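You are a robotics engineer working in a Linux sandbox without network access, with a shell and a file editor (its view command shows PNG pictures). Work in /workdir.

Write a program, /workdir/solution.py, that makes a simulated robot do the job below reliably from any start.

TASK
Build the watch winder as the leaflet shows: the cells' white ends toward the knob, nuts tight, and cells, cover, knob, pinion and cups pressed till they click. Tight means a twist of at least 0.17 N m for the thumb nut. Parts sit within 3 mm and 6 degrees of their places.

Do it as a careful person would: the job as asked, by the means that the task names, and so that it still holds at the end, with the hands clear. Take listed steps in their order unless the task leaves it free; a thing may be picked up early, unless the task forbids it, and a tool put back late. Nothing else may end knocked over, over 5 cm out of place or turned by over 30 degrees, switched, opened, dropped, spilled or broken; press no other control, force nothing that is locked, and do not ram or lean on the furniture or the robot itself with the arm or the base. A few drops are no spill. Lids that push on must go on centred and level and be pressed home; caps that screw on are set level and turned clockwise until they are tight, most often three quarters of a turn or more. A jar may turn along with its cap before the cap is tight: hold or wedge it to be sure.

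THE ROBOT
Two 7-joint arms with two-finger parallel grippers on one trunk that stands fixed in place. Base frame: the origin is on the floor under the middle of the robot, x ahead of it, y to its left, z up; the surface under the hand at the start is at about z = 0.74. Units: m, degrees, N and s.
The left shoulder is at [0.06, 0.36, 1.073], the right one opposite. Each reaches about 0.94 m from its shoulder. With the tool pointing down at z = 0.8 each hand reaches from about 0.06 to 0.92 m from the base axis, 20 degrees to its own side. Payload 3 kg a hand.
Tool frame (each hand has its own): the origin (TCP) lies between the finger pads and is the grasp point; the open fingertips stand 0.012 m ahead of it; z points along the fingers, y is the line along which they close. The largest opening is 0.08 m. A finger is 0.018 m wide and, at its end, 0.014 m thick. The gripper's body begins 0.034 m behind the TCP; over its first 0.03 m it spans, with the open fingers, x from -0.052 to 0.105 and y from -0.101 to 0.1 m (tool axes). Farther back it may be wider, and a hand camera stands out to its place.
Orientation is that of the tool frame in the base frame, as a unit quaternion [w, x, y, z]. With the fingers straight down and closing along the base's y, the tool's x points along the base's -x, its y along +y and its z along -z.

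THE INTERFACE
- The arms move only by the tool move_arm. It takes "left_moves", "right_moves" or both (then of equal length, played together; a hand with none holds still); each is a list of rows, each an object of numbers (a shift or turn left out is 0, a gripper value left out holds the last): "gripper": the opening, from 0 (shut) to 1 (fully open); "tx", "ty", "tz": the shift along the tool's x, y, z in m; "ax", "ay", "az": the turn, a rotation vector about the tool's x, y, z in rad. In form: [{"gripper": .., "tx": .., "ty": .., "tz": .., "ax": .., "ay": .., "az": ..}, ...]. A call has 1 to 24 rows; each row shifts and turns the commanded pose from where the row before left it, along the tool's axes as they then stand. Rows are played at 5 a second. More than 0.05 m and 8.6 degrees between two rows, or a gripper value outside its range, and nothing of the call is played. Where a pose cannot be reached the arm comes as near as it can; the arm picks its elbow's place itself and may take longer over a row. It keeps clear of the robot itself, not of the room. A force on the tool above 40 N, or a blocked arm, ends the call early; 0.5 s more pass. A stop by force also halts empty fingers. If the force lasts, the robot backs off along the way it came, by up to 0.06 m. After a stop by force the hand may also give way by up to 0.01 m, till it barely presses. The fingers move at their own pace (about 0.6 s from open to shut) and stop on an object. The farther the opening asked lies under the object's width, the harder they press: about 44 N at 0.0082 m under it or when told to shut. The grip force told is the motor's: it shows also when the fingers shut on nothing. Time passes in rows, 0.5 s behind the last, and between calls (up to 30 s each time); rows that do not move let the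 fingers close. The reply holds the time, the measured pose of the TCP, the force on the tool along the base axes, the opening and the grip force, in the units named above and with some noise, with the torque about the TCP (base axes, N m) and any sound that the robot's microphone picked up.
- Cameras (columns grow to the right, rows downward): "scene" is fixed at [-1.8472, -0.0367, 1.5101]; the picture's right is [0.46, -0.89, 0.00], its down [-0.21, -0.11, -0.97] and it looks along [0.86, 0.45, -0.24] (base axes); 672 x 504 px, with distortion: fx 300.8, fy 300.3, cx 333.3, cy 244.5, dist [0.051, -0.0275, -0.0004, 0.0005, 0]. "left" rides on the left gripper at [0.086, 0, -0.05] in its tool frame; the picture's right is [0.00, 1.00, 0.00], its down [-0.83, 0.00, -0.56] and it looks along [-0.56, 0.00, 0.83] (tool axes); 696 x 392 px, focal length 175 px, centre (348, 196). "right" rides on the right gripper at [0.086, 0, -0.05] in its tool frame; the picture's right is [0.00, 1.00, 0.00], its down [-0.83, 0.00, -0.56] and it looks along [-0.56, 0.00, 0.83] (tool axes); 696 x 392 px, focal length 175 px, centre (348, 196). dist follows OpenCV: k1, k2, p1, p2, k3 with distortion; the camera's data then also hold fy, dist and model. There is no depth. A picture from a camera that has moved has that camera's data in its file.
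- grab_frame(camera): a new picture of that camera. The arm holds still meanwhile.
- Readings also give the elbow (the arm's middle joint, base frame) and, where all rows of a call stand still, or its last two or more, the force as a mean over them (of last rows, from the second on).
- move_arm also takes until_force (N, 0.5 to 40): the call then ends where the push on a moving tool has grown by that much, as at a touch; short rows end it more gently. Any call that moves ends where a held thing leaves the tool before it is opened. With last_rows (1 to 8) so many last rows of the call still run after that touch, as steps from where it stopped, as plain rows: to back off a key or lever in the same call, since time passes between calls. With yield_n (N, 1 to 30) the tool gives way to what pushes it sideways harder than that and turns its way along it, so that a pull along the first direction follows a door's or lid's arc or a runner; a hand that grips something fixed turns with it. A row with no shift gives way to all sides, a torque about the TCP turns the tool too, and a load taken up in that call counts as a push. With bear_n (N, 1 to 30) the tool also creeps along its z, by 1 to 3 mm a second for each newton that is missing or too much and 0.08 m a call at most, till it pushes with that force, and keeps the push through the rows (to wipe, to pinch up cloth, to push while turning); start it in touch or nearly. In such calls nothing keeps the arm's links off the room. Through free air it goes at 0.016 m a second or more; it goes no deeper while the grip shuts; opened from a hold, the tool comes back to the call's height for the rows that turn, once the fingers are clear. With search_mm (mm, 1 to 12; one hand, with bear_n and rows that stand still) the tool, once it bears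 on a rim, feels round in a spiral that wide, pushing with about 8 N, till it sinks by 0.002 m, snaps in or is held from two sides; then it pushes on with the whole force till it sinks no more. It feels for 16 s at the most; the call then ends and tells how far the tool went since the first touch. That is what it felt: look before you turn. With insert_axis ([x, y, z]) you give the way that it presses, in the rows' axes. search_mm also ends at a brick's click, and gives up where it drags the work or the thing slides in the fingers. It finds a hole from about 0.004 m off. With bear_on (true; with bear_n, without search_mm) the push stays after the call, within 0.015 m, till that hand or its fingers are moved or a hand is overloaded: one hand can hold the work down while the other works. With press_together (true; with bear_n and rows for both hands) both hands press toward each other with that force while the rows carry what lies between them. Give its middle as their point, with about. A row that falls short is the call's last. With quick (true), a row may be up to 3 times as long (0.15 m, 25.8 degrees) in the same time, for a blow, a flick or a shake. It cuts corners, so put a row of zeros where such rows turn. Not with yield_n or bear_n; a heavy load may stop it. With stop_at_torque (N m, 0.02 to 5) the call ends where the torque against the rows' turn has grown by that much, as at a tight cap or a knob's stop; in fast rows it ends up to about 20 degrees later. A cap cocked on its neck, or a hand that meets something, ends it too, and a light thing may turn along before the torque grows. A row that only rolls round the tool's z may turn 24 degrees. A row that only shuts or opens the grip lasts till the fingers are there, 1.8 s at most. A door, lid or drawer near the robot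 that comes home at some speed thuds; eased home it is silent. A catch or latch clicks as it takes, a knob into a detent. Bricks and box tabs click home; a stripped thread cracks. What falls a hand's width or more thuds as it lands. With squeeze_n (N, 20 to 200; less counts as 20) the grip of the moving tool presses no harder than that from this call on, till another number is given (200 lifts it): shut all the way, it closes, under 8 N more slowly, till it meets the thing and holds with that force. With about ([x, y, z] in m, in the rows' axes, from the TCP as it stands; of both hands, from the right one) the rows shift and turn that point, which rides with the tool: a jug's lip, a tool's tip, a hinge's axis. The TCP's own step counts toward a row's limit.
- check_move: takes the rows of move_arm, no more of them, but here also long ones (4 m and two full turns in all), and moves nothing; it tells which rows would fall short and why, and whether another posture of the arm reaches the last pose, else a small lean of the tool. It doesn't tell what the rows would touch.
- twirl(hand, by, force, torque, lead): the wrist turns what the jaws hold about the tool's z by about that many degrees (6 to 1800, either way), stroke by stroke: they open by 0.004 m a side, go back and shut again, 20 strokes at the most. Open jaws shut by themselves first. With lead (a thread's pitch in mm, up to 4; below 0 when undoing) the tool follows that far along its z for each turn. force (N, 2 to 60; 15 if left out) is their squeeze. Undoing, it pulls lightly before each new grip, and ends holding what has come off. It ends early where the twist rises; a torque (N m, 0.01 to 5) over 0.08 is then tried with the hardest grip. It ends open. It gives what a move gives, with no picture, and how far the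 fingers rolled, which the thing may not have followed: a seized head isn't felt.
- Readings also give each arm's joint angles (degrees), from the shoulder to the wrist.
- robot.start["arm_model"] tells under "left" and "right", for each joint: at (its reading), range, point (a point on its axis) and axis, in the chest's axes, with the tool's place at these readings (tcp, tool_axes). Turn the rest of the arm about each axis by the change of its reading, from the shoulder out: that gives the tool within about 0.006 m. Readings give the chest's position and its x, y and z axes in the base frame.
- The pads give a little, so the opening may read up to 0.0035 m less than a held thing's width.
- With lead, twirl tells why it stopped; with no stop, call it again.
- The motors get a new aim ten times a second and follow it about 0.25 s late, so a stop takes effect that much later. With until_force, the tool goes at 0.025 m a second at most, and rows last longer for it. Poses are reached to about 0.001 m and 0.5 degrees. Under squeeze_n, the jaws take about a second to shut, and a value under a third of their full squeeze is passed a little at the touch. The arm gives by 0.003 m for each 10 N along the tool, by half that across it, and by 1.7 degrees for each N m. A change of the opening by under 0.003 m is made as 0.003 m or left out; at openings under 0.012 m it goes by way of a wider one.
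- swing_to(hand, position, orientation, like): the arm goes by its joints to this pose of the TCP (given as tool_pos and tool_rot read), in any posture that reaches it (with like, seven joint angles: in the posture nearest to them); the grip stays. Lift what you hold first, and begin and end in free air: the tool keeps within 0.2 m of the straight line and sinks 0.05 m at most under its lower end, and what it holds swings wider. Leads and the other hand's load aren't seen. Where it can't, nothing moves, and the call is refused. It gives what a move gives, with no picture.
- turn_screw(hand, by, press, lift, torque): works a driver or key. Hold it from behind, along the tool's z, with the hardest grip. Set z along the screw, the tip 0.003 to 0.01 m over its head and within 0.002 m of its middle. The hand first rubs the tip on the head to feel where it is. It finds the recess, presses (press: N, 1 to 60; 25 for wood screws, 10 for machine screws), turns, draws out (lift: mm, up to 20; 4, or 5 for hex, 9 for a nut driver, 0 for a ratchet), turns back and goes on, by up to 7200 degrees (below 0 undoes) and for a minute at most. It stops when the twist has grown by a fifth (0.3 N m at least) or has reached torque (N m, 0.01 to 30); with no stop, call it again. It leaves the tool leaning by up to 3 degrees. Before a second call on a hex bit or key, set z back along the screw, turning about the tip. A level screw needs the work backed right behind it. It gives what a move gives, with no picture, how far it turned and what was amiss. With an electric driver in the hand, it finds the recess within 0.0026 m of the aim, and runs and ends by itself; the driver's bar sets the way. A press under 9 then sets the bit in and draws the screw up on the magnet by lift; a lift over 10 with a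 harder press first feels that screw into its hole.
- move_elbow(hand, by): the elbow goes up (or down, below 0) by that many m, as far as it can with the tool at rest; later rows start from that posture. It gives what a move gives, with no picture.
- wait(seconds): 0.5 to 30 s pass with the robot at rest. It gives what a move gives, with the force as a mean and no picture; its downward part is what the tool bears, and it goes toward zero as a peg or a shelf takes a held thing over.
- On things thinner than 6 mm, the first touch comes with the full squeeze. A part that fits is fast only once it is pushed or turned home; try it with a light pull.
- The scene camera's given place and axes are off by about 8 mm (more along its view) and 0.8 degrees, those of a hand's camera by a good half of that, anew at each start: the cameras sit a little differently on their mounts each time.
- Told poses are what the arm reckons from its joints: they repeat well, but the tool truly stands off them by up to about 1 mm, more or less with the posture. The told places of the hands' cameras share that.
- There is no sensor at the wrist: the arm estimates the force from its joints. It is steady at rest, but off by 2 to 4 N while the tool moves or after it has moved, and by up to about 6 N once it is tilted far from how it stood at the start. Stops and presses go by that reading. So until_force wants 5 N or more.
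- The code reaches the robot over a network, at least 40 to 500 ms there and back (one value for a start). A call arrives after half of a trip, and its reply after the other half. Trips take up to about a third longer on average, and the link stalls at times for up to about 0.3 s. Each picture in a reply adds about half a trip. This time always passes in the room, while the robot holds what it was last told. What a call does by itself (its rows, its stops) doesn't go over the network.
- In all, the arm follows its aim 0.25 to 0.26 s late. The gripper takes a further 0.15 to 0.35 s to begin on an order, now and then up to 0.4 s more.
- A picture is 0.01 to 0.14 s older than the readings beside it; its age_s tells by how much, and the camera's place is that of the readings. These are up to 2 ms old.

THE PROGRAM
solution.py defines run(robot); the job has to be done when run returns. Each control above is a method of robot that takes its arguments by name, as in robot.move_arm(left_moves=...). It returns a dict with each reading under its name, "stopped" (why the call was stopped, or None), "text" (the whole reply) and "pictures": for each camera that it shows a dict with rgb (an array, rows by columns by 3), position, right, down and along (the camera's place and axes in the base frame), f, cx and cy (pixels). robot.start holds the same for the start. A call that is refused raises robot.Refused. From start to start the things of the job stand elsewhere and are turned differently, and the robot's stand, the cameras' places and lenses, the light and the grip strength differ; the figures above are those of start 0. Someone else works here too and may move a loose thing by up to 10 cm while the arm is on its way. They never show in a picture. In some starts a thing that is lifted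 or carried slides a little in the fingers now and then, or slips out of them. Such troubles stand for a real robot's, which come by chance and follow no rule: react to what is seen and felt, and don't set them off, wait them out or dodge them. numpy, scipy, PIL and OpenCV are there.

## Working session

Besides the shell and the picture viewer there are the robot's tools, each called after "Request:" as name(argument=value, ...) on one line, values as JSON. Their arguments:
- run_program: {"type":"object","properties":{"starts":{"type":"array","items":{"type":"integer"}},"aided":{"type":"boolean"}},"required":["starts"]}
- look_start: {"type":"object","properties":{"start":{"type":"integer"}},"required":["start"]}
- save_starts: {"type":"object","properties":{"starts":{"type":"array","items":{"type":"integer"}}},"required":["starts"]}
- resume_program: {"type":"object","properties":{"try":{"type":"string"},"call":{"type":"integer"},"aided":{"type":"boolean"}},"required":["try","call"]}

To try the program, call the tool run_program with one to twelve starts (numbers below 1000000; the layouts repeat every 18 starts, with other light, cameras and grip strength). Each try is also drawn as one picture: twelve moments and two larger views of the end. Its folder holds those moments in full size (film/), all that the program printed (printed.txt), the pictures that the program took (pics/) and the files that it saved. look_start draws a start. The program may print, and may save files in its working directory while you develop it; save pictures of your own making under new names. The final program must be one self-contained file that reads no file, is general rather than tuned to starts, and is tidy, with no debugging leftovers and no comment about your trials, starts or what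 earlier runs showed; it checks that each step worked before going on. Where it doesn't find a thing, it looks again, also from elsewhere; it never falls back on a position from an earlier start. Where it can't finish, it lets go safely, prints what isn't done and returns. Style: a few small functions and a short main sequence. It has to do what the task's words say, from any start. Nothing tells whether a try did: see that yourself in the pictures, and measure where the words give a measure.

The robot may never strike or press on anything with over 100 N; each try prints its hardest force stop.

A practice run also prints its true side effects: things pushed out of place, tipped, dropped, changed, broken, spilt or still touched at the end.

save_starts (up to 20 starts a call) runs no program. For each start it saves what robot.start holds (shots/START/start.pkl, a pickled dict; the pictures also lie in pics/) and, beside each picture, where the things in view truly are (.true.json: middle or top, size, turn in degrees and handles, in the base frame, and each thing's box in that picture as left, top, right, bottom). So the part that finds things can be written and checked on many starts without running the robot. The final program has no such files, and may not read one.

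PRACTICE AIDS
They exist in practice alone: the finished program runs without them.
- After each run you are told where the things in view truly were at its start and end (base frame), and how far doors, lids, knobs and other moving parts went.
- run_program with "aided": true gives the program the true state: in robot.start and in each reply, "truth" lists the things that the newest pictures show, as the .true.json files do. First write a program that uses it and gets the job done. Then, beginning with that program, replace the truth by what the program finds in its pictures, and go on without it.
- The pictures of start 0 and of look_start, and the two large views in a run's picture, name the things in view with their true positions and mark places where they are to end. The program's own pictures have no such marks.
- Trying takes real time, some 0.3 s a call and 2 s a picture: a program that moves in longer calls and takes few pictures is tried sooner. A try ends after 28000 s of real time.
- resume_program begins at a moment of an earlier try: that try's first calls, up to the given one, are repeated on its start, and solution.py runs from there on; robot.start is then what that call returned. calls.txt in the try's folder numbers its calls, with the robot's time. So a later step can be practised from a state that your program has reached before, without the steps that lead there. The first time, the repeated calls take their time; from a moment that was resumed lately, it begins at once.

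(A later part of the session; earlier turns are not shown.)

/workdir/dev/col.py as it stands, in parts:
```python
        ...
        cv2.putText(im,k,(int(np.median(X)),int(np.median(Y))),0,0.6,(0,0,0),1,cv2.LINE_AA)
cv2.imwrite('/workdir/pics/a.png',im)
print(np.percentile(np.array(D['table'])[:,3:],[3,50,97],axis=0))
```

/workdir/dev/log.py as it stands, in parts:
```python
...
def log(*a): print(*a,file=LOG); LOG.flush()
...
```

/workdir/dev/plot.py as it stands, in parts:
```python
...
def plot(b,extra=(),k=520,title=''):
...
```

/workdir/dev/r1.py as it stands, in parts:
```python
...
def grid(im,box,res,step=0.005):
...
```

```bash
cd /workdir; awk '/^FIT 3/{p=1} p' runs/025_start10/log.txt | cut -c1-200 | head -130
```

```text
FIT 3 cover call 170 clock 330 real 604
 approach cover left [631.9 282.1 740.    0.    0.   17.9] lean 0 strain [0.46 0.13 0.  ]
    #171 332.6 r 3 [ 487.  -217.5  889.6] yaw 90.2 lean 0.0 j [-53, 7, 69, 147, -13, 31, -62] F [2, 0, 0] w 29.4 g 0.1 
    #172 336.2 r 12 [ 350.2 -550.  1050.6] yaw 0.1 lean 0.2 j [-70, -42, 35, 154, 25, 65, -54] F [1, 0, 1] w 29.4 g 0.1 
    #173 340.3 l 11 [630.  283.3 889.9] yaw 17.7 lean 0.4 j [137, -31, -127, 120, -36, 46, 49] F [2, 0, 1] w 38.9 g 0.0 
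    #174 look left
    #175 343.1 l 1 [632.9 280.7 890.3] yaw 18.2 lean 0.2 j [137, -32, -127, 119, -35, 46, 50] F [0, 0, 1] w 38.9 g 0.1 
    #176 344.6 l 2 [631.7 282.  814.3] yaw 18.2 lean 0.2 j [142, -41, -134, 118, -46, 41, 56] F [0, 0, 0] w 38.9 g 0.2 
    #177 look left
  there True [632.3 281.9 740.    0.    0.   18.1] agree 0.89 true [-0.2  0.2  0. ] h 21 dyaw -0 tilt 0
    #178 346.6 l 1 [632.7 282.2 779. ] yaw 18.2 lean 0.4 j [142, -47, -135, 116, -53, 40, 60] F [1, 1, 1] w 38.9 g 0.1 
    #179 348.4 l 4{'until_force': 8} [632.1 281.6 760.1] yaw 18.1 lean 0.2 j [141, -51, -134, 115, -58, 41, 62] F [1, 1, -1] w 38.9 g 0.0 
    #180 349.5 l 1 [632.1 281.7 759.9] yaw 18.1 lean 0.2 j [141, -51, -134, 115, -58, 41, 62] F [1, 2, -1] w 38.9 g 0.2 
    #181 351.2 l 1{'squeeze_n': 200} [632.1 281.7 760. ] yaw 18.1 lean 0.2 j [141, -51, -134, 115, -58, 41, 62] F [1, 2, -1] w 27.3 g 41.9 
    #182 352.8 l 3 [632.2 282.1 780.1] yaw 18.1 lean 0.1 j [139, -49, -132, 116, -56, 42, 61] F [0, 0, 1] w 27.3 g 42.0 
    #183 354.5 l 3 [632.  282.8 888.9] yaw 18.2 lean 0.2 j [130, -38, -119, 119, -44, 50, 55] F [2, 1, -3] w 27.3 g 41.9 
    #184 358.1 l 14 [498.2 -96.6 889.4] yaw -81.1 lean 0.1 j [164, -83, -92, 103, -84, 87, 5] F [0, 0, 1] w 27.3 g 41.7 
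    #185 359.5 l -{'by': 0.3} [498.2 -96.3 889.1] yaw -81.1 lean 0.1 j [164, -82, -92, 103, -83, 86, 5] F [1, 0, 0] w 27.3 g 42.0 
    #186 360.6 l 2 [498.2 -96.2 889.1] yaw -81.1 lean 0.1 j [164, -83, -92, 103, -84, 87, 5] F [1, 1, -1] w 27.3 g 41.4 
    #187 362.0 l -{'by': 0.3} [498.2 -96.4 889.2] yaw -81.1 lean 0.1 j [164, -82, -92, 103, -83, 86, 5] F [1, 0, -1] w 27.3 g 42.3 
  !fit: the left arm did not get where it was sent
    #188 363.8 l 4 [498.3 -96.2 919.6] yaw -81.1 lean 0.1 j [164, -80, -90, 102, -81, 88, 5] F [1, -1, 0] w 27.3 g 41.8 
 set_down cover [630. 275. 740.   0.   0. -60.]
    #189 366.8 l 10 [631.  275.2 889.6] yaw -60.2 lean 0.3 j [118, -83, -91, 115, -84, 86, -8] F [2, 0, 0] w 27.3 g 41.9 
    #190 look left
    #191 369.1 l 3 [629.4 275.7 775.3] yaw -59.7 lean 0.2 j [121, -82, -106, 114, -88, 72, -7] F [2, 0, -1] w 27.3 g 42.6 
    #192 372.4 l 10{'until_force': 6} [630.5 274.3 759.8] yaw -60.3 lean 0.1 j [122, -82, -107, 112, -89, 71, -7] F [2, 1, 0] w 27.3 g 42.1 stopped in row 10 (left hand): TOUCH
  feel() h -0.2 off [ 0.6 -0.9] click True
    #193 374.3 l 1{'squeeze_n': 200} [630.5 274.2 759.8] yaw -60.2 lean 0.6 j [122, -82, -107, 112, -90, 72, -7] F [1, 1, 1] w 34.3 g 0.1 
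    #194 376.0 l 4 [630.2 274.7 789.4] yaw -60.2 lean 0.6 j [121, -80, -105, 114, -87, 73, -7] F [0, 1, 0] w 34.3 g 0.1 
FIT 3 cover call 194 clock 376 real 687
 approach cover left [630. 275. 740.   0.   0. -60.] lean 0 strain [0.04 0.13 0.  ]
    #195 377.6 l 3 [628.9 275.4 890.2] yaw -60.3 lean 0.3 j [118, -74, -94, 116, -78, 80, -8] F [1, 0, -1] w 34.3 g 0.2 
    #196 379.3 l 1 [630.  275.3 890. ] yaw -60.2 lean 0.1 j [118, -75, -94, 116, -78, 80, -9] F [0, 1, -2] w 38.3 g 0.2 
    #197 look left
    #198 381.2 l 1 [630.9 273.7 889.9] yaw -59.7 lean 0.1 j [118, -75, -95, 115, -78, 79, -8] F [0, 1, -2] w 38.3 g 0.1 
    #199 382.7 l 2 [629.8 273.6 815. ] yaw -60.3 lean 0.5 j [120, -79, -102, 114, -84, 75, -8] F [1, 1, 0] w 38.3 g 0.1 
    #200 look left
  there True [630.8 273.3 740.    0.    0.  -60. ] agree 0.94 true [-0.5  0.5  0. ] h 21 dyaw 0 tilt 0
    #201 384.6 l 1 [630.4 273.  778.8] yaw -60.2 lean 0.1 j [122, -81, -106, 113, -88, 72, -7] F [1, -1, 0] w 38.3 g 0.0 
    #202 386.4 l 4{'until_force': 8} [631.3 272.8 759.3] yaw -59.7 lean 0.1 j [122, -82, -108, 112, -89, 70, -6] F [0, 0, -1] w 38.3 g 0.1 
    #203 387.6 l 1 [630.5 273.2 760.5] yaw -60.3 lean 0.1 j [122, -82, -108, 113, -89, 70, -7] F [2, 2, -1] w 38.3 g 0.0 
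    #204 388.7 l 1 [631.1 273.6 760. ] yaw -59.7 lean 0.2 j [122, -82, -108, 112, -89, 70, -6] F [0, 1, 0] w 38.3 g 0.0 
    #205 389.9 l 1 [631.1 273.5 760. ] yaw -60.3 lean 0.4 j [123, -82, -108, 112, -88, 71, -7] F [1, 0, 0] w 38.3 g 0.0 
    #206 391.1 l 1 [630.9 273.2 760. ] yaw -60.2 lean 0.1 j [122, -82, -108, 112, -89, 70, -7] F [2, 1, 0] w 38.3 g 0.0 
    #207 392.8 l 1{'squeeze_n': 200} [630.9 273.2 759.9] yaw -60.2 lean 0.1 j [122, -82, -108, 112, -89, 70, -7] F [2, 1, 0] w 27.3 g 42.2 
    #208 394.4 l 3 [630.9 273.3 780. ] yaw -60.2 lean 0.1 j [121, -81, -106, 113, -88, 72, -7] F [0, 0, -2] w 27.3 g 41.6 
    #209 396.1 l 3 [630.2 274.7 889.7] yaw -60.1 lean 0.0 j [118, -75, -94, 115, -78, 80, -8] F [0, 1, 0] w 27.8 g 40.9 
    #210 399.2 l 11 [501.3 -96.7 890.7] yaw -87.2 lean 0.3 j [164, -83, -92, 102, -84, 87, -1] F [1, 1, 0] w 27.3 g 41.8 
    #211 400.6 l -{'by': 0.3} [501.7 -96.2 890.8] yaw -87.1 lean 0.3 j [164, -82, -92, 102, -83, 86, -2] F [-1, -1, 0] w 27.3 g 42.0 
    #212 401.7 l 1 [501.7 -96.2 890.9] yaw -87.1 lean 0.3 j [164, -83, -92, 102, -84, 87, -2] F [0, 1, 0] w 27.3 g 41.9 
    #213 403.1 l -{'by': 0.3} [501.9 -96.1 890.7] yaw -86.6 lean 0.3 j [164, -82, -92, 102, -83, 86, -1] F [1, -1, 2] w 27.3 g 42.2 
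  !fit: the left arm did not get where it was sent
    #214 405.0 l 4 [501.3 -96.  920.8] yaw -86.6 lean 0.3 j [164, -80, -90, 102, -80, 88, -1] F [2, 0, 0] w 27.3 g 42.4 
 set_down cover [630. 275. 740.   0.   0. -60.]
    #215 408.1 l 10 [631.9 274.6 890.5] yaw -60.1 lean 0.3 j [118, -82, -91, 115, -83, 86, -8] F [0, -1, -1] w 0.0 g 30.0 heard: thud | stopped in row 10 (left hand): the held thing left the tool; the
  !set_down: the cover slipped out of the fingers
FIT 3 cover call 215 clock 408 real 739
    #216 410.7 l 8 [400.7 379.9 929.7] yaw 0.1 lean 14.8 j [78, -77, -79, 149, -63, 95, 48] F [2, 0, 1] w 79.9 g 0.0 
    #217 look left
    #218 414.6 l 7 [398.8 101.7 930.6] yaw 0.0 lean 15.2 j [126, -70, -86, 136, -58, 81, 78] F [-1, 0, 0] w 79.9 g 0.0 
    #219 look left
    #220 418.0 l 5 [580.2  99.  929.9] yaw -0.3 lean 0.4 j [136, -68, -94, 114, -70, 78, 67] F [1, 1, -1] w 79.9 g 0.1 
    #221 look left
    #222 421.2 l 8 [578.  379.1 930.8] yaw -0.2 lean 0.4 j [97, -70, -88, 127, -73, 79, 43] F [1, 1, 1] w 79.9 g 0.1 
    #223 look left
    #224 424.5 l 8 [ 349.4  548.3 1050.1] yaw 0.3 lean 0.4 j [45, -84, -59, 149, -59, 99, 19] F [3, 0, 1] w 79.9 g 0.0 
    #225 427.4 r 6 [ 400.  -380.9  929.5] yaw 0.3 lean 14.7 j [-66, -31, 66, 154, 30, 60, -28] F [1, 0, 2] w 79.9 g 0.0 
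    #226 look right
    #227 430.6 r 8 [400.9 -99.7 929.7] yaw -0.3 lean 15.1 j [-56, -33, 88, 138, 44, 68, 2] F [1, -1, 2] w 79.9 g 0.2 
    #228 look right
    #229 434.1 r 5 [580.2 -99.2 930.1] yaw 0.1 lean 0.2 j [-88, -42, 108, 116, 48, 59, -4] F [1, 0, 1] w 79.9 g 0.1 
    #230 look right
    #231 437.6 r 8 [ 580.  -380.1  929.5] yaw 0.1 lean 0.2 j [-105, -35, 101, 130, 45, 53, -33] F [1, 0, 0] w 79.9 g 0.0 
    #232 look right
    #233 440.0 r 4 [ 709.2 -379.2  929.8] yaw 0.0 lean 0.4 j [-130, -48, 117, 100, 47, 64, -29] F [0, 0, 1] w 79.9 g 0.1 
    #234 look right
    #235 443.9 r 7 [ 711.  -101.7  928.3] yaw -0.2 lean 0.5 j [-114, -54, 120, 87, 49, 68, -3] F [1, 0, 1] w 79.9 g 0.1 
    #236 look right
    #237 449.5 r 15 [ 353.1 -549.8 1051.8] yaw 0.0 lean 0.0 j [-73, -43, 37, 153, 27, 66, -56] F [0, -1, 1] w 79.9 g 0.1 
    #238 452.7 l 11 [710.1 380.9 927.1] yaw 0.0 lean 0.7 j [120, -71, -96, 98, -72, 82, 34] F [0, 0, 1] w 79.9 g 0.1 
    #239 look left
    #240 455.9 l 8 [710.5 100.3 929.8] yaw 0.3 lean 0.4 j [152, -72, -99, 85, -72, 83, 54] F [1, 0, 0] w 79.9 g 0.1 
    #241 look left
    #242 459.9 l 8 [820.9 379.3 929.4] yaw 0.0 lean 0.3 j [142, -75, -102, 63, -71, 86, 22] F [1, 0, -1] w 79.9 g 0.1 
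    #243 look left
 stock [ 524.  -130.1  740.     0.     0.   -90. ] 16 of 16 bridge[ 357. -199.] cover[619. 250.] cup[ 700. -184.] cup[ 664. -381.] large gear[563.  89.] large gear[358. 240.] gold watch[ 544. -447.] s
 approach cover left [619.4 250.1 740.    0.    0.  118.3] lean 0 strain [0.04 0.1  0.  ]
    #244 476.9 l 8 [618.7 249.6 890.7] yaw -62.0 lean 0.3 j [120, -74, -94, 117, -78, 79, -7] F [2, 0, 0] w 38.1 g 0.1 
    #245 look left
    #246 479.6 l 1 [620.4 250.7 889.6] yaw -61.3 lean 0.4 j [120, -74, -95, 116, -77, 79, -7] F [1, 0, 1] w 38.1 g 0.1 
    #247 480.9 l 2 [619.7 249.4 815.3] yaw -61.3 lean 0.4 j [122, -78, -102, 116, -85, 74, -5] F [1, 1, 1] w 38.1 g 0.0 
    #248 look left
  there True [619.8 249.5 740.    0.    0.  118.5] agree 0.94 true [ 0.3 -0.4  0. ] h 21 dyaw 0 tilt 0
    #249 482.7 l 1 [618.7 248.5 778.2] yaw -61.3 lean 0.4 j [123, -80, -106, 115, -87, 71, -5] F [1, 0, 0] w 38.1 g 0.1 
    #250 484.6 l 4{'until_force': 8} [620.6 250.6 760.6] yaw -61.8 lean 0.3 j [124, -81, -108, 114, -89, 70, -6] F [2, 1, 1] w 38.1 g 0.0 
    #251 485.7 l 1 [620.4 249.5 759.7] yaw -61.3 lean 0.4 j [124, -81, -108, 114, -89, 70, -5] F [2, 1, 0] w 38.1 g 0.0 
    #252 486.9 l 1 [619.4 249.9 759.7] yaw -61.3 lean 0.3 j [124, -81, -108, 114, -88, 70, -5] F [1, 0, 1] w 38.1 g 0.1 
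    #253 488.1 l 1 [618.9 248.7 760.6] yaw -61.3 lean 0.4 j [124, -81, -108, 114, -89, 70, -4] F [0, 1, -1] w 38.1 g 0.1 
    #254 489.4 l 1 [620.4 249.6 759.6] yaw -61.8 lean 0.4 j [124, -81, -108, 114, -88, 70, -6] F [1, 0, 0] w 38.1 g 0.1 
    #255 490.6 l 1 [620.3 249.7 759.7] yaw -61.3 lean 0.4 j [124, -81, -108, 114, -89, 70, -5] F [2, -2, 0] w 38.1 g 0.1 
    #256 492.2 l 1{'squeeze_n': 200} [620.1 249.8 760.3] yaw -61.3 lean 0.4 j [124, -81, -108, 114, -89, 70, -5] F [1, -1, 1] w 0.0 g 32.8 
    #257 493.8 l 1{'squeeze_n': 200} [620.1 249.8 760.3] yaw -61.3 lean 0.4 j [124, -81, -108, 114, -89, 70, -5] F [1, -1, 1] w 5.9 g 0.0 
    #258 495.5 l 4 [619.9 250.3 790.6] yaw -61.3 lean 0.4 j [123, -79, -105, 115, -87, 72, -5] F [0, 0, -1] w 5.9 g 0.1 
  !fit: the fingers did not close on the cover
FIT 3 cover call 258 clock 496 real 868
    #259 497.2 l 3 [620.4 250.5 889.9] yaw -61.3 lean 0.4 j [120, -74, -95, 117, -78, 79, -6] F [1, 0, 0] w 5.9 g 0.0 
    #260 499.8 l 8 [399.4 418.6 930.4] yaw 0.1 lean 14.9 j [71, -68, -79, 149, -60, 88, 39] F [3, 1, 0] w 79.9 g 0.0 
    #261 look left
    #262 503.6 l 7 [400.4 141.9 930.8] yaw -0.1 lean 15.2 j [116, -59, -85, 141, -51, 74, 70] F [2, 1, 1] w 79.9 g 0.0 
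    #263 look left
    #264 506.9 l 5 [579.6 139.  929. ] yaw -0.1 lean 0.4 j [131, -58, -97, 118, -63, 70, 62] F [-2, -2, -2] w 79.9 g 0.1 
    #265 look left
    #266 510.2 l 8 [579.2 420.  930.9] yaw 0.0 lean 0.1 j [94, -60, -92, 127, -66, 71, 36] F [0, -1, 2] w 79.9 g 0.0 
    #267 look left
    #268 513.5 l 8 [ 349.8  548.4 1048.8] yaw 0.0 lean 0.4 j [39, -75, -58, 150, -55, 92, 15] F [1, 0, -2] w 79.9 g 0.0 
    #269 516.6 r 5 [ 397.9 -420.1  929.1] yaw 0.5 lean 15.2 j [-73, -31, 67, 153, 29, 60, -33] F [2, 0, 1] w 79.9 g 0.0 
    #270 look right
    #271 519.8 r 8 [ 401.  -139.6  929.6] yaw -0.2 lean 15.1 j [-55, -36, 84, 141, 45, 69, -4] F [2, -1, 2] w 79.9 g 0.0 
    #272 look right
    #273 522.5 r 5 [ 580.  -141.2  930. ] yaw 0.2 lean 0.2 j [-89, -42, 106, 120, 49, 58, -9] F [2, 0, 0] w 79.9 g 0.0 
    #274 look right
    #275 526.4 r 7 [ 578.9 -417.8  929.3] yaw -0.2 lean 0.2 j [-110, -36, 101, 129, 46, 53, -38] F [1, 0, 1] w 79.9 g 0.0 
    #276 look right
    #277 529.7 r 4 [ 711.1 -420.8  931. ] yaw -0.2 lean 0.3 j [-134, -48, 116, 100, 48, 64, -33] F [1, 0, 1] w 79.9 g 0.2 
    #278 look right
    #279 533.0 r 8 [ 708.1 -140.1  929.1] yaw 0.2 lean 0.0 j [-115, -52, 118, 91, 49, 67, -8] F [0, 0, 1] w 79.9 g 0.0 
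    #280 look right
    #281 538.2 r 14 [ 350.3 -549.5 1050.2] yaw 0.1 lean 0.1 j [-74, -44, 38, 154, 28, 66, -57] F [0, 0, 0] w 79.9 g 0.1 
    #282 541.4 l 11 [708.7 420.7 929.7] yaw 0.0 lean 0.3 j [117, -62, -103, 98, -63, 75, 29] F [2, 2, 0] w 79.9 g 0.2 
```

```bash
cd /workdir; cat > dev/post.py <<'E'
import re,sys,glob,numpy as np
import matplotlib; matplotlib.use('Agg'); import matplotlib.pyplot as plt
runs=sorted(glob.glob(f'/workdir/runs/{sys.argv[1]}_*'))
fig,ax=plt.subplots(len(runs),1,figsize=(15,1.25*len(runs)))
for a,d in zip(np.atleast_1d(ax),runs):
    R={'l':[],'r':[]}
    for l in open(d+'/log.txt'):
        m=re.match(r'\s+#(\d+) [\d.]+ ([lr]) .* j \[([^\]]*)\]',l)
        if m: R[m[2]].append([int(m[1])]+[int(x) for x in m[3].split(',')])
    for h,c in(('l','b'),('r','r')):
        A=np.array(R[h]); s=1 if h=='l' else -1
        a.plot(A[:,0],s*A[:,1],c+'.',ms=2); a.plot(A[:,0],s*np.degrees(np.arcsin(np.sin(np.radians(A[:,2]))*np.sin(np.radians(A[:,3])))),c+'-',lw=0.6)
    a.set_ylabel(d.split('start')[1]); a.set_ylim(-170,170); a.grid()
plt.tight_layout(); plt.savefig('/workdir/pics/a.png',dpi=80)
E
python3 dev/post.py 025 2>&1 | tail -3; head -60 runs/025_start10/log.txt | cut -c1-150
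```

```text
    import matplotlib; matplotlib.use('Agg'); import matplotlib.pyplot as plt
    ^^^^^^^^^^^^^^^^^
ModuleNotFoundError: No module named 'matplotlib'
    #1 2.6 r 9 [ 349.2 -550.6 1050. ] yaw 0.0 lean 0.3 j [-14, -37, -19, 155, -13, 61, -23] F [2, 1, 1] w 79.9 g 0.0 
    #2 5.4 l 9 [399.5 469.9 930.1] yaw 0.1 lean 14.9 j [-3, -12, -13, 153, -8, 54, -10] F [0, -1, 0] w 79.9 g 0.0 
    #3 look left
    #4 9.3 l 7 [400.7 190.7 927.9] yaw 0.0 lean 14.9 j [16, -8, 8, 149, 9, 53, 18] F [1, 1, 1] w 79.9 g 0.1 
    #5 look left
    #6 11.9 l 5 [579.8 189.5 929.9] yaw -0.2 lean 0.5 j [13, 11, 5, 127, -2, 43, 19] F [0, 1, -1] w 79.9 g 0.1 
    #7 look left
    #8 15.9 l 8 [578.9 468.8 928.9] yaw 0.1 lean 0.3 j [-5, 9, -7, 131, 2, 40, -13] F [2, 1, -1] w 79.9 g 0.1 
    #9 look left
    #10 18.9 l 7 [ 349.8  549.9 1049.4] yaw 0.1 lean 0.5 j [-17, -37, -15, 156, -10, 60, -25] F [1, 0, -1] w 79.9 g 0.1 
    #11 21.0 r 4 [ 400.4 -469.6  929.3] yaw -0.1 lean 15.1 j [-6, -12, -11, 152, -8, 54, -10] F [2, -1, 2] w 79.9 g 0.0 
    #12 look right
    #13 24.7 r 7 [ 400.4 -191.8  930.7] yaw -0.1 lean 14.9 j [14, -8, 10, 149, 10, 53, 17] F [2, 0, 2] w 79.9 g 0.0 
    #14 look right
    #15 27.4 r 5 [ 580.1 -189.5  929.4] yaw 0.1 lean 0.5 j [11, 11, 7, 127, -2, 43, 19] F [1, 0, 1] w 79.9 g 0.1 
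    #16 look right
    #17 31.4 r 8 [ 580.1 -468.4  931.1] yaw 0.2 lean 0.4 j [-7, 8, -5, 131, 1, 41, -13] F [2, 0, 1] w 79.9 g 0.0 
    #18 look right
    #19 35.0 r 4 [ 709.7 -471.6  930.5] yaw -0.3 lean 0.2 j [-6, 28, -4, 101, 2, 51, -11] F [1, 0, 1] w 79.9 g 0.1 
    #20 look right
    #21 38.2 r 8 [ 708.9 -190.5  930.2] yaw 0.0 lean 0.3 j [13, 30, 2, 98, -1, 52, 16] F [0, 0, 1] w 79.9 g 0.2 
    #22 look right
    #23 42.4 r 8 [ 821.4 -467.2  928.6] yaw 0.1 lean 0.2 j [-7, 50, -2, 63, 2, 67, -9] F [1, 0, 1] w 79.9 g 0.0 
    #24 look right
    #25 47.5 r 13 [ 350.9 -551.8 1048.6] yaw 0.2 lean 0.1 j [-20, -36, -13, 155, -8, 60, -27] F [1, 1, 1] w 79.9 g 0.0 
    #26 51.2 l 10 [709.  471.4 928.5] yaw 0.1 lean 0.4 j [-4, 28, -6, 101, 3, 51, -12] F [1, 1, 1] w 79.9 g 0.1 
    #27 look left
    #28 54.6 l 8 [708.6 189.4 929.8] yaw -0.5 lean 0.3 j [15, 30, 0, 98, 0, 53, 14] F [2, -1, -1] w 79.9 g 0.1 
    #29 look left
    #30 58.6 l 8 [820.2 469.7 930.5] yaw 0.0 lean 0.3 j [-6, 50, -4, 63, 3, 67, -10] F [1, 0, 1] w 79.9 g 0.2 
    #31 look left
 stock [ 526.3 -130.7  740.     0.     0.   -90.4] 4 of 19 bridge[ 358. -198.] cover[636. 278.] cup[ 702. -184.] cup[ 665. -378.]
    #32 74.4 l 18 [ 528.8 -130.7  886.5] yaw -136.2 lean 0.2 j [24, 38, 27, 96, -21, 51, -77] F [1, 1, -2] w 79.9 g 0.0 
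    #33 look left
    #34 78.6 l 12 [ 526.2 -131.3  889.6] yaw -46.3 lean 0.2 j [37, 35, 11, 97, -8, 49, 5] F [0, 2, -2] w 79.9 g 0.0 
    #35 look left
    #36 82.8 l 12 [ 526.2 -131.1  889.9] yaw 43.8 lean 0.4 j [51, 34, -5, 97, 3, 48, 88] F [1, -1, 0] w 79.9 g 0.2 
    #37 look left
    #38 87.6 l 12 [471.4 -72.3 890.1] yaw -46.8 lean 0.2 j [35, 23, 12, 117, -7, 41, 4] F [1, -1, 1] w 79.9 g 0.2 
    #39 look left
    #40 90.2 l 4 [490.8 -95.  890.1] yaw -46.7 lean 25.0 j [38, 41, 11, 83, -7, 82, 4] F [2, 0, 1] w 79.9 g 0.1 
    #41 look left
 mount left [ 1.6 -2.3 -9.9 -0.1 -0.1  0.4]
    #42 96.1 l 17 [ 347.9  549.4 1048.3] yaw 0.2 lean 0.3 j [-3, -40, -29, 155, -20, 63, -16] F [0, -1, -1] w 79.9 g 0.1 
    #43 100.5 r 13 [ 525.2 -131.5  891.9] yaw -64.0 lean 0.1 j [-2, 13, 28, 134, -10, 35, 98] F [2, 0, 0] w 79.9 g 0.1 
    #44 look right
    #45 104.7 r 12 [ 524.5 -130.1  888.6] yaw 26.5 lean 0.2 j [-16, 16, 41, 134, -18, 36, 12] F [1, 0, 1] w 79.9 g 0.0 
    #46 look right
    #47 108.8 r 12 [ 524.5 -129.8  890. ] yaw 116.2 lean 0.3 j [-31, 22, 56, 132, -29, 39, -70] F [1, 1, 1] w 79.9 g 0.1 
    #48 look right
    #49 113.7 r 12 [ 453.4 -165.1  890.2] yaw 26.5 lean 0.3 j [-26, 1, 52, 149, -2, 30, 2] F [1, 1, 1] w 79.9 g 0.1 
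    #50 look right
    #51 116.3 r 4 [ 479.5 -152.8  889.5] yaw 26.2 lean 24.9 j [-20, 23, 48, 124, -17, 67, 13] F [2, 0, 2] w 79.9 g 0.1 
    #52 look right
 mount right [-0.1 -1.5  3.4 -0.  -0.  -0.6]
 stock [ 524.7 -129.7  740.     0.     0.   -90. ] 19 of 19 bridge[ 357. -199.] cover[632. 283.] cup[ 701. -184.] cup[ 665. -381.] large gear[358. 240
FIT 0 cell call 52 clock 116 real 232
 approach cell left [ 519.4  236.   740.     0.     0.  -172.9] lean 0 strain [0.74 0.27 0.  ]
    #53 138.3 r 12 [ 351.5 -549.4 1051.3] yaw 0.0 lean 0.3 j [-45, -36, 12, 155, 8, 60, -39] F [1, 0, 0] w 79.9 g 0.0 
    #54 143.8 l 22 [519.3 237.  889.3] yaw -173.0 lean 0.2 j [56, 8, -40, 142, 10, 32, -165] F [1, 1, -1] w 24.0 g 0.1 
```

```bash
cd /workdir; cat > dev/post.py <<'E'
import re,sys,glob,numpy as np
runs=sorted(glob.glob(f'/workdir/runs/{sys.argv[1]}_*'))
for d in runs:
    R={'l':[],'r':[]}; f=-1
    for l in open(d+'/log.txt'):
        if l.startswith('FIT'): f=int(l.split()[1])
        m=re.match(r'\s+#(\d+) [\d.]+ ([lr]) .* j \[([^\]]*)\]',l)
        if m: R[m[2]].append([f]+[int(x) for x in m[3].split(',')])
    for h in 'lr':
        A=np.array(R[h]); sw=np.degrees(np.arcsin(np.sin(np.radians(A[:,2]))*np.sin(np.radians(A[:,3]))))
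        print(d.split('start')[1],h,' '.join(f"{k}:{A[A[:,0]==k][abs(A[A[:,0]==k,1]).argmax(),1]}/{sw[A[:,0]==k][abs(sw[A[:,0]==k]).argmax()]:.0f}" for k in np.unique(A[:,0])))
E
python3 dev/post.py 025; sed -n 60,130p runs/025_start10/log.txt | grep -E '^    #.* l ' | cut -c1-130 | head -40
```

```text
0 l -1:39/18 0:33/6 1:32/14 2:30/13 3:43/-8 4:43/-11 5:39/-7 6:37/-6 7:37/-5 8:36/21 9:57/-24 10:56/36 11:163/53 12:157/54
0 r -1:19/27 0:-21/7 2:-19/18 3:-39/18 8:24/33 9:-57/31 10:28/46 11:-74/42 12:-134/-38
10 l -1:51/18 0:83/-25 1:91/41 3:164/84
10 r -1:-31/18 0:-45/-7 1:-111/-37 2:-150/22 3:-134/-44
11 l -1:40/18 0:28/12 1:42/23 2:-22/10 3:37/2 4:36/4 5:33/3 6:34/4 7:33/4 8:35/5 9:34/5 10:27/9 11:23/5 12:43/8 13:27/10 14:-22/8 15:-22/6
11 r -1:15/27 0:-33/-0 2:-6/10 3:-35/8 10:34/25 11:-46/17 13:-46/32 14:40/33 15:19/13
12 l -1:40/19 0:56/-17 1:54/29 3:51/-14 4:49/26
12 r -1:-21/32 0:-40/-4 1:28/43 2:-54/41 3:-150/46 4:-52/53
13 l -1:33/15 0:24/8 1:22/10 2:-21/9 3:18/14 4:-23/12 5:19/10 6:20/11 7:19/11 8:39/16 9:22/-5 10:42/14 11:31/-13 12:43/-9 13:33/21 14:48/-26 15:19/12 18:-13/12
13 r -1:-30/31 2:8/16 3:-33/15 4:22/16 5:-22/13 8:18/12 9:-24/12 10:13/14 11:-27/14 13:29/30 14:-25/8 15:15/16 16:25/17 17:24/21 18:26/21
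14 l -1:33/18 0:20/13 1:-24/21 2:-29/13 3:14/17 4:-21/17 5:-25/19 6:-21/19 7:15/22 8:22/16 9:-24/18 10:32/17 11:-33/10
14 r -1:20/32 0:-32/1 2:-8/16 3:-36/15 5:-43/16 9:-54/25 10:-21/32 11:-156/-62
3 l -1:60/24 0:59/20 1:37/22 3:51/28 5:50/24 18:5/24
3 r -1:-28/10 0:-37/4 1:30/12 2:30/-11 3:58/22 4:73/-16 5:78/32 6:66/-23 7:71/-20 8:68/-25 9:79/-23 10:74/-27 11:81/-26 12:88/-26 13:73/-42 14:71/-17 15:41/-13 16:47/-11 17:46/-14 18:43/22
4 l -1:41/17 1:-20/7 3:-22/7 4:-30/13 7:-30/9 9:-33/5 10:24/33 11:-25/31 18:-25/5
4 r -1:-25/48 0:18/30 1:-41/33 2:-24/31 3:-24/13 4:27/11 5:27/18 6:19/15 7:34/13 8:42/17 9:43/13 10:19/15 11:27/-11 12:28/-10 13:43/16 14:24/26 15:13/5 16:14/4 17:15/3 18:-18/-11
6 l -1:37/17 0:22/13 1:20/12 2:-24/10 3:26/8 4:31/20 5:24/8 6:24/9 7:23/13 8:26/12 9:25/12 11:13/10 12:24/13 13:-23/12 18:-23/6
6 r -1:20/30 0:-31/2 2:7/13 3:-35/12 9:21/18 10:34/14 11:-27/10 13:33/27 14:40/31 15:27/12 16:20/14 17:19/18 18:-38/18
7 l -1:32/17 1:50/-23 2:48/31 3:164/88
7 r -1:20/36 0:23/28 1:-52/26 2:-24/31 3:-58/29
8 l -1:54/22 1:32/11 2:27/10 3:41/4 4:39/26 5:21/25 6:23/24 7:-156/-42
8 r -1:-26/20 0:-37/49 1:-65/-19 2:-99/76 3:-138/72 4:-145/58 7:-151/-58
9 l -1:52/20 0:49/-10 1:53/6 2:38/13 11:36/-3 12:35/15 18:-8/15
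9 r -1:-33/18 2:-13/7 3:47/15 4:28/23 5:14/11 6:30/12 7:16/12 8:27/9 9:30/17 10:22/11 11:-36/6 12:21/11 13:-29/20 14:40/24 15:12/7 16:-12/10 17:-25/9 18:-32/8
    #54 143.8 l 22 [519.3 237.  889.3] yaw -173.0 lean 0.2 j [56, 8, -40, 142, 10, 32, -165] F [1, 1, -1] w 24.0 g 0.1 
    #56 146.0 l 1 [519.3 235.9 890.3] yaw -172.9 lean 0.5 j [56, 8, -40, 142, 10, 33, -165] F [2, 2, -1] w 24.0 g 0.1 
    #57 147.6 l 3 [520.4 236.3 807.8] yaw -172.9 lean 0.2 j [50, 22, -30, 140, 29, 23, -179] F [-1, -1, 0] w 24.0 g 0.0 
    #59 149.9 l 1 [518.  235.2 772.2] yaw -172.3 lean 0.4 j [45, 28, -24, 138, 34, 19, -182] F [1, 2, 1] w 24.0 g 0.0 
    #60 151.8 l 4{'until_force': 8} [519.2 235.7 753. ] yaw -171.9 lean 0.3 j [43, 31, -22, 137, 39, 18, -185] F [2, -1, 1] w 24.0
    #61 153.1 l 1 [518.3 235.7 753.1] yaw -171.9 lean 0.3 j [43, 31, -22, 137, 39, 18, -185] F [1, 0, 2] w 24.0 g 0.0 
    #62 154.2 l 1 [519.3 235.6 753.2] yaw -172.4 lean 0.4 j [44, 31, -23, 137, 38, 18, -184] F [1, 0, 1] w 24.0 g 0.0 
    #63 155.4 l 1 [518.3 235.4 753.3] yaw -171.9 lean 0.3 j [43, 31, -22, 137, 39, 18, -185] F [0, 1, -1] w 24.0 g 0.1 
    #64 156.5 l 1 [519.1 235.5 752.3] yaw -171.9 lean 0.3 j [43, 31, -22, 137, 39, 18, -185] F [1, 0, -1] w 24.0 g 0.0 
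    #65 157.8 l 1 [519.1 235.4 752.4] yaw -172.4 lean 0.5 j [44, 31, -22, 137, 38, 18, -184] F [0, -1, -2] w 24.0 g 0.2 
    #66 159.3 l 1{'squeeze_n': 200} [518.7 235.6 753.6] yaw -172.4 lean 0.5 j [44, 31, -23, 137, 38, 18, -184] F [0, -1, 0] w 13.0
    #67 160.9 l 3 [518.7 235.4 772.9] yaw -172.4 lean 0.5 j [46, 28, -25, 138, 34, 20, -182] F [-1, 1, -1] w 13.0 g 41.8 
    #68 162.6 l 3 [517.8 235.6 890.3] yaw -172.4 lean 0.5 j [61, 8, -44, 142, 10, 33, -164] F [0, 1, 0] w 13.0 g 42.0 
    #69 165.8 l 11 [ 487.5 -159.8  889.5] yaw -90.0 lean 0.3 j [83, 41, -38, 97, 30, 53, -57] F [2, 1, -1] w 13.0 g 42.0 
    #71 168.2 l 3 [ 487.  -158.1  800.7] yaw -89.8 lean 0.2 j [80, 49, -33, 96, 36, 46, -60] F [1, 1, 1] w 13.0 g 41.9 
    #73 170.1 l 1 [ 486.6 -159.6  791.3] yaw -89.8 lean 0.2 j [79, 50, -33, 95, 36, 45, -60] F [-1, 1, 1] w 13.0 g 42.0 
    #74 171.3 l 1 [ 487.5 -160.7  792. ] yaw -89.8 lean 0.1 j [79, 50, -33, 95, 36, 46, -60] F [3, 1, 0] w 13.0 g 41.9 
    #75 172.4 l 1 [ 486.5 -160.   791.8] yaw -90.4 lean 0.2 j [79, 50, -32, 95, 36, 45, -60] F [2, 1, 2] w 13.0 g 42.0 
    #76 173.7 l 1 [ 486.8 -160.   791.6] yaw -89.9 lean 0.2 j [79, 50, -33, 95, 36, 45, -60] F [0, 1, 0] w 13.0 g 42.4 
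    #77 175.6 l 9{'until_force': 6} [ 487.2 -159.7  784.7] yaw -89.9 lean 0.2 j [79, 51, -32, 95, 36, 45, -60] F [2, 2, 0] w 13.0 
    #78 179.5 l 14{'bear_n': 28} [ 487.5 -160.4  777.5] yaw -89.8 lean 0.1 j [78, 52, -31, 94, 36, 44, -60] F [-9, 13, 28] w 12.7 
    #79 182.2 l 1{'squeeze_n': 200} [ 487.2 -160.2  777.7] yaw -89.8 lean 0.1 j [78, 52, -31, 95, 36, 44, -60] F [1, 2, -1] w 19.7
    #80 184.0 l 4 [ 487.3 -160.2  794.3] yaw -89.8 lean 0.1 j [78, 50, -32, 95, 34, 45, -59] F [2, 1, 0] w 19.7 g 0.1 
    #82 186.3 l 3 [ 486.5 -160.2  889.5] yaw -89.8 lean 0.1 j [82, 40, -37, 97, 29, 53, -56] F [2, 1, -1] w 19.7 g 0.0 
    #83 188.6 l 6 [484.7  73.1 890.3] yaw -78.3 lean 0.2 j [87, 18, -52, 134, 24, 37, -61] F [1, 1, 0] w 23.8 g 0.1 
    #85 190.5 l 1 [486.7  73.3 890.1] yaw -78.2 lean 0.2 j [87, 18, -52, 134, 24, 37, -61] F [2, 0, -1] w 23.8 g 0.1 
    #86 192.1 l 3 [486.4  73.1 807.9] yaw -78.8 lean 0.2 j [76, 29, -38, 132, 37, 30, -71] F [0, 0, 2] w 23.8 g 0.0 
    #88 194.1 l 1 [485.9  73.5 771.5] yaw -78.8 lean 0.2 j [72, 35, -34, 130, 44, 27, -75] F [1, -1, 0] w 23.8 g 0.1 
    #89 195.9 l 4{'until_force': 8} [485.7  73.5 753.8] yaw -78.2 lean 0.0 j [70, 37, -31, 129, 46, 25, -76] F [0, 0, 0] w 23.8 g 
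    #90 197.1 l 1 [486.   73.6 752.4] yaw -78.2 lean 0.0 j [70, 37, -31, 129, 46, 25, -76] F [-1, 1, 0] w 23.8 g 0.0 
    #91 198.3 l 1 [485.8  72.5 753.7] yaw -78.8 lean 0.2 j [70, 37, -31, 129, 46, 25, -77] F [2, 1, -1] w 23.8 g 0.1 
    #92 199.4 l 1 [486.1  73.9 752.5] yaw -78.4 lean 0.5 j [70, 37, -30, 129, 46, 25, -77] F [2, 1, 0] w 23.8 g 0.1 
    #93 200.7 l 1 [486.1  72.7 753.6] yaw -78.6 lean 0.4 j [70, 37, -31, 129, 45, 26, -76] F [1, 0, 0] w 23.8 g 0.0 
    #94 201.8 l 1 [486.1  74.  752.5] yaw -78.4 lean 0.5 j [70, 37, -30, 129, 46, 25, -77] F [3, 0, 0] w 23.8 g 0.4 
    #95 203.4 l 1{'squeeze_n': 200} [486.1  73.8 752.5] yaw -78.4 lean 0.5 j [70, 37, -30, 129, 46, 25, -77] F [3, 0, -2] w 12.7 g
    #96 204.9 l 3 [485.6  74.1 772.3] yaw -78.4 lean 0.3 j [72, 34, -33, 130, 43, 26, -75] F [2, 0, -2] w 12.7 g 42.2 
    #97 206.4 l 3 [485.7  73.4 890.1] yaw -78.4 lean 0.3 j [86, 17, -51, 134, 23, 36, -61] F [2, 0, 0] w 12.7 g 41.6 
    #98 208.0 l 3 [480.1  79.8 890.4] yaw -60.1 lean 0.1 j [91, 18, -56, 135, 25, 37, -44] F [0, 0, -1] w 12.7 g 42.2 
    #100 210.6 l 4 [479.8  81.1 766.9] yaw -59.7 lean 0.3 j [74, 35, -35, 131, 48, 27, -60] F [1, 1, -1] w 12.7 g 42.7 
    #101 213.6 l 10{'until_force': 6} [479.6  79.7 752.7] yaw -60.3 lean 0.3 j [73, 37, -33, 130, 49, 26, -61] F [1, 1, 0] w 12.7 
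```

```bash
cd /workdir; awk '/^FIT 4/{p++} p==1' runs/025_start12/log.txt | sed -E 's/ j \[[^]]*\]//' | cut -c1-330 | tail -22;  grep -A40 '^FIT 4' runs/025_start*/log.txt | grep -E 'hold|feel|bear\(|SEATED motor|!fit' | grep -v '#' | sed 's/runs.025_//; s/.log.txt//' | cut -c1-130 | head -90
```

```text
    #279 394.9 r 3 [683.7 -70.  805.3] yaw 95.2 lean 0.4 F [-2, -3, 6] w 23.4 g 35.7 
    #280 look right
  hold agree 0.92 [-0.4  0.6 -1.4] [ 0.  -8.9 -0.2] no truth
  base moved 0.5 [663.5 -72.1 -85.1] agree 0.95 no truth
    #281 395.8 r 1 [684.3 -69.6 805.3] yaw 94.6 lean 0.1 F [-5, -5, 25] w 23.4 g 35.0 
    #282 396.6 r 1 [683.9 -69.3 801.2] yaw 95.1 lean 0.4 F [-9, -5, 36] w 23.4 g 34.7 
    #283 397.5 r 1 [684.7 -69.7 800.6] yaw 94.9 lean 0.5 F [-2, -4, 7] w 23.4 g 34.6 stops so far: 1, the hardest at 47 N | stopped in row 1 (right hand): the force on the tool passed its limit at 47 N (the readings are from after the stop); the commanded pose is now the measured one
    #284 398.6 r 14{'until_force': 6} [684.7 -69.7 800.6] yaw 95.1 lean 0.6 F [0, -4, 4] w 23.4 g 35.0 stops so far: 1, the hardest at 47 N | stopped in row 3 (right hand): TOUCH
  feel() h 22.6 off [1.3 0.4] click False
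    #285 415.5 r 6{'bear_n': 8, 'search_mm': 3} [683.9 -66.7 800.7] yaw 95.1 lean 0.5 F [-5, -4, 11] w 23.4 g 34.5 the right tool went since the first touch: [-0.0007, 0.0029, 0.0] | stops so far: 1, the hardest at 47 N
  bear(8, 6){'search_mm': 3} h 22.7 off [0.5 3.4] click False
  !fit: the motor does not go in
    #286 416.9 r 4 [683.7 -67.5 826.4] yaw 95.1 lean 0.5 F [-2, -2, 0] w 23.4 g 35.2 stops so far: 1, the hardest at 47 N
 set_down motor [ 780. -115.  740.    0.    0.   60.]
    #287 417.9 r 2 [684.2 -67.1 890.2] yaw 95.1 lean 0.5 F [-3, -3, -1] w 23.4 g 35.0 stops so far: 1, the hardest at 47 N
    #288 419.5 r 5 [ 778.8 -114.6  890. ] yaw 59.8 lean 0.4 F [-3, -2, 2] w 23.4 g 34.9 stops so far: 1, the hardest at 47 N
    #289 look right
    #290 420.7 r 3 [ 781.6 -114.7  785.7] yaw 60.0 lean 0.0 F [-3, -4, 2] w 23.4 g 35.2 stops so far: 1, the hardest at 47 N
    #291 423.3 r 10{'until_force': 6} [ 779.6 -114.9  765.9] yaw 60.0 lean 0.2 F [-1, -2, 3] w 23.4 g 35.6 stops so far: 1, the hardest at 47 N
  feel() h -4.1 off [-0.6 -0.2] click False
    #292 424.5 r 1{'squeeze_n': 200} [ 780.  -114.9  764.8] yaw 60.0 lean 0.2 F [-1, -3, 3] w 30.4 g 0.0 stops so far: 1, the hardest at 47 N
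    #293 425.9 r 4 [ 779.7 -115.3  794.8] yaw 60.0 lean 0.2 F [-2, -4, 0] w 30.4 g 0.0 stops so far: 1, the hardest at 47 N
start0-  hold agree 0.98 [-0.4 -0.  -0.5] [-0.4  1.2 -0. ] true [-1.3 -0.1  0.7] h 38 dyaw 0 tilt 0
start0-  feel() h -0.2 off [ 0.5 -0.6] click False
start0-  SEATED motor click False agree 1.00 [-0.  -0.3  0.9  0.3 -0.4 -0. ] true [-0.1 -0.3  0. ] h 38 dyaw 0 tilt 0
start11-  hold agree 0.52 [-0.8 -0.  -2. ] [-0.  -4.9  0. ] true [-1.5 -0.6  1.3] h 38 dyaw 0 tilt 0
start11-  feel() h 13.1 off [ 0.2 -0.6] click False
start11-  bear(8, 6){'search_mm': 3} h -0.8 off [-0.7  1.4] click False
start11-  SEATED motor click False agree 0.97 [0.4 0.1 1.7 0.1 1.1 0.1] true [-0.4 -0.3  0. ] h 38 dyaw -0 tilt 0
start12-  feel() h 0.2 off [0.  0.6] click False
start12-  hold agree 0.65 [ 0.1 -0.   0.1] [ 0.7 -0.8 -0.1] no truth
start12-  feel() h 26.2 off [2.5 1. ] click False
start12-  bear(8, 6){'search_mm': 3} h 26.0 off [4.7 1.9] click False
start12-  !fit: the motor does not go in
start12-  feel() h -1.6 off [-0.3  0.5] click False
start12-  hold agree 0.75 [-0.4 -0.1 -2.3] [ 1.4 -7.9 -0.1] no truth
start12-  feel() h 18.8 off [1.1 0.9] click False
start12-  bear(8, 6){'search_mm': 3} h 18.6 off [0.4 4.2] click False
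start12-  !fit: the motor does not go in
start12-  hold agree 0.86 [-0.4  0.2 -2.4] [ 0.8 -8.7 -0.2] no truth
start12-  feel() h 26.0 off [2.8 0.8] click False
start12-  bear(8, 6){'search_mm': 3} h 26.1 off [2.9 4.2] click False
start12-  !fit: the motor does not go in
start12-  feel() h -1.8 off [0.8 0.4] click False
start12-  hold agree 0.87 [-0.2 -0.4 -2.1] [ 0.1 -8.4 -0.2] no truth
start12-  feel() h 27.1 off [2.  1.6] click False
start12-  bear(8, 6){'search_mm': 3} h 27.1 off [0.9 4. ] click False
start12-  !fit: the motor does not go in
start12-  feel() h -0.9 off [ 0.8 -0.9] click False
start13-  feel() h -0.3 off [0.1 0. ] click True
start14-  hold agree 0.94 [0.8 0.  2. ] [-0.1  3.   0. ] true [-0.7  0.8 -4.3] h 39 dyaw -0 tilt 1
start14-  feel() h 3.9 off [0.3 0.4] click False
start14-  bear(8, 6){'search_mm': 3} h 3.6 off [-1.   1.7] click False
start14-  bear(28, 14) h 3.3 off [-0.8  0.9] click False
start14-  !fit: the motor does not go in
start14-  hold agree 0.76 [-0.5 -0.  -2.3] [-0.3 -8.3  0.1] true [-1.5  0.6 -0. ] h 38 dyaw -0 tilt 0
start14-  feel() h 0.3 off [0.3 0.3] click False
start14-  SEATED motor click False agree 1.00 [-0.2 -0.2  1.5  0.1  0.1  0.2] true [-0.3  0.5  0. ] h 38 dyaw 1 tilt 0
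start3-  hold agree 1.00 [0.1 0.  0.1] [-0. -1. -0.] true [-1.7  0.9 -0.6] h 38 dyaw 0 tilt 0
start3-  feel() h 0.3 off [-0.1 -0.1] click False
start3-  SEATED motor click False agree 1.00 [-0.5 -0.2  0.8  0.2 -0.8  0.1] true [-1.6 -0.4  0. ] h 38 dyaw 0 tilt 0
start4-  feel() h -0.1 off [ 0.4 -0.1] click False
start6-  hold agree 0.99 [-0.2 -0.  -0.2] [-0.4  0.9  0.1] true [ 0.6 -0.2 -0. ] h 38 dyaw -1 tilt 0
start6-  feel() h 0.0 off [ 0.1 -0.2] click False
start6-  SEATED motor click False agree 1.00 [ 0.3  0.1  1.  -0.1  0.4 -0.3] true [-0.2  0.8  0. ] h 38 dyaw -1 tilt 0
start8-  !fit: the motor slipped out of the fingers
start9-  hold agree 0.71 [ 0.1 -0.   0.4] [-0.1  1.4  0. ] true [-0.4 -0.5 -1. ] h 39 dyaw -0 tilt 0
start9-  feel() h 0.4 off [0.2 0.6] click False
start9-  SEATED motor click False agree 1.00 [ 0.1 -0.4  0.8  0.1  1.1 -0.1] true [ 0.7 -0.5  0. ] h 38 dyaw -0 tilt 0
```

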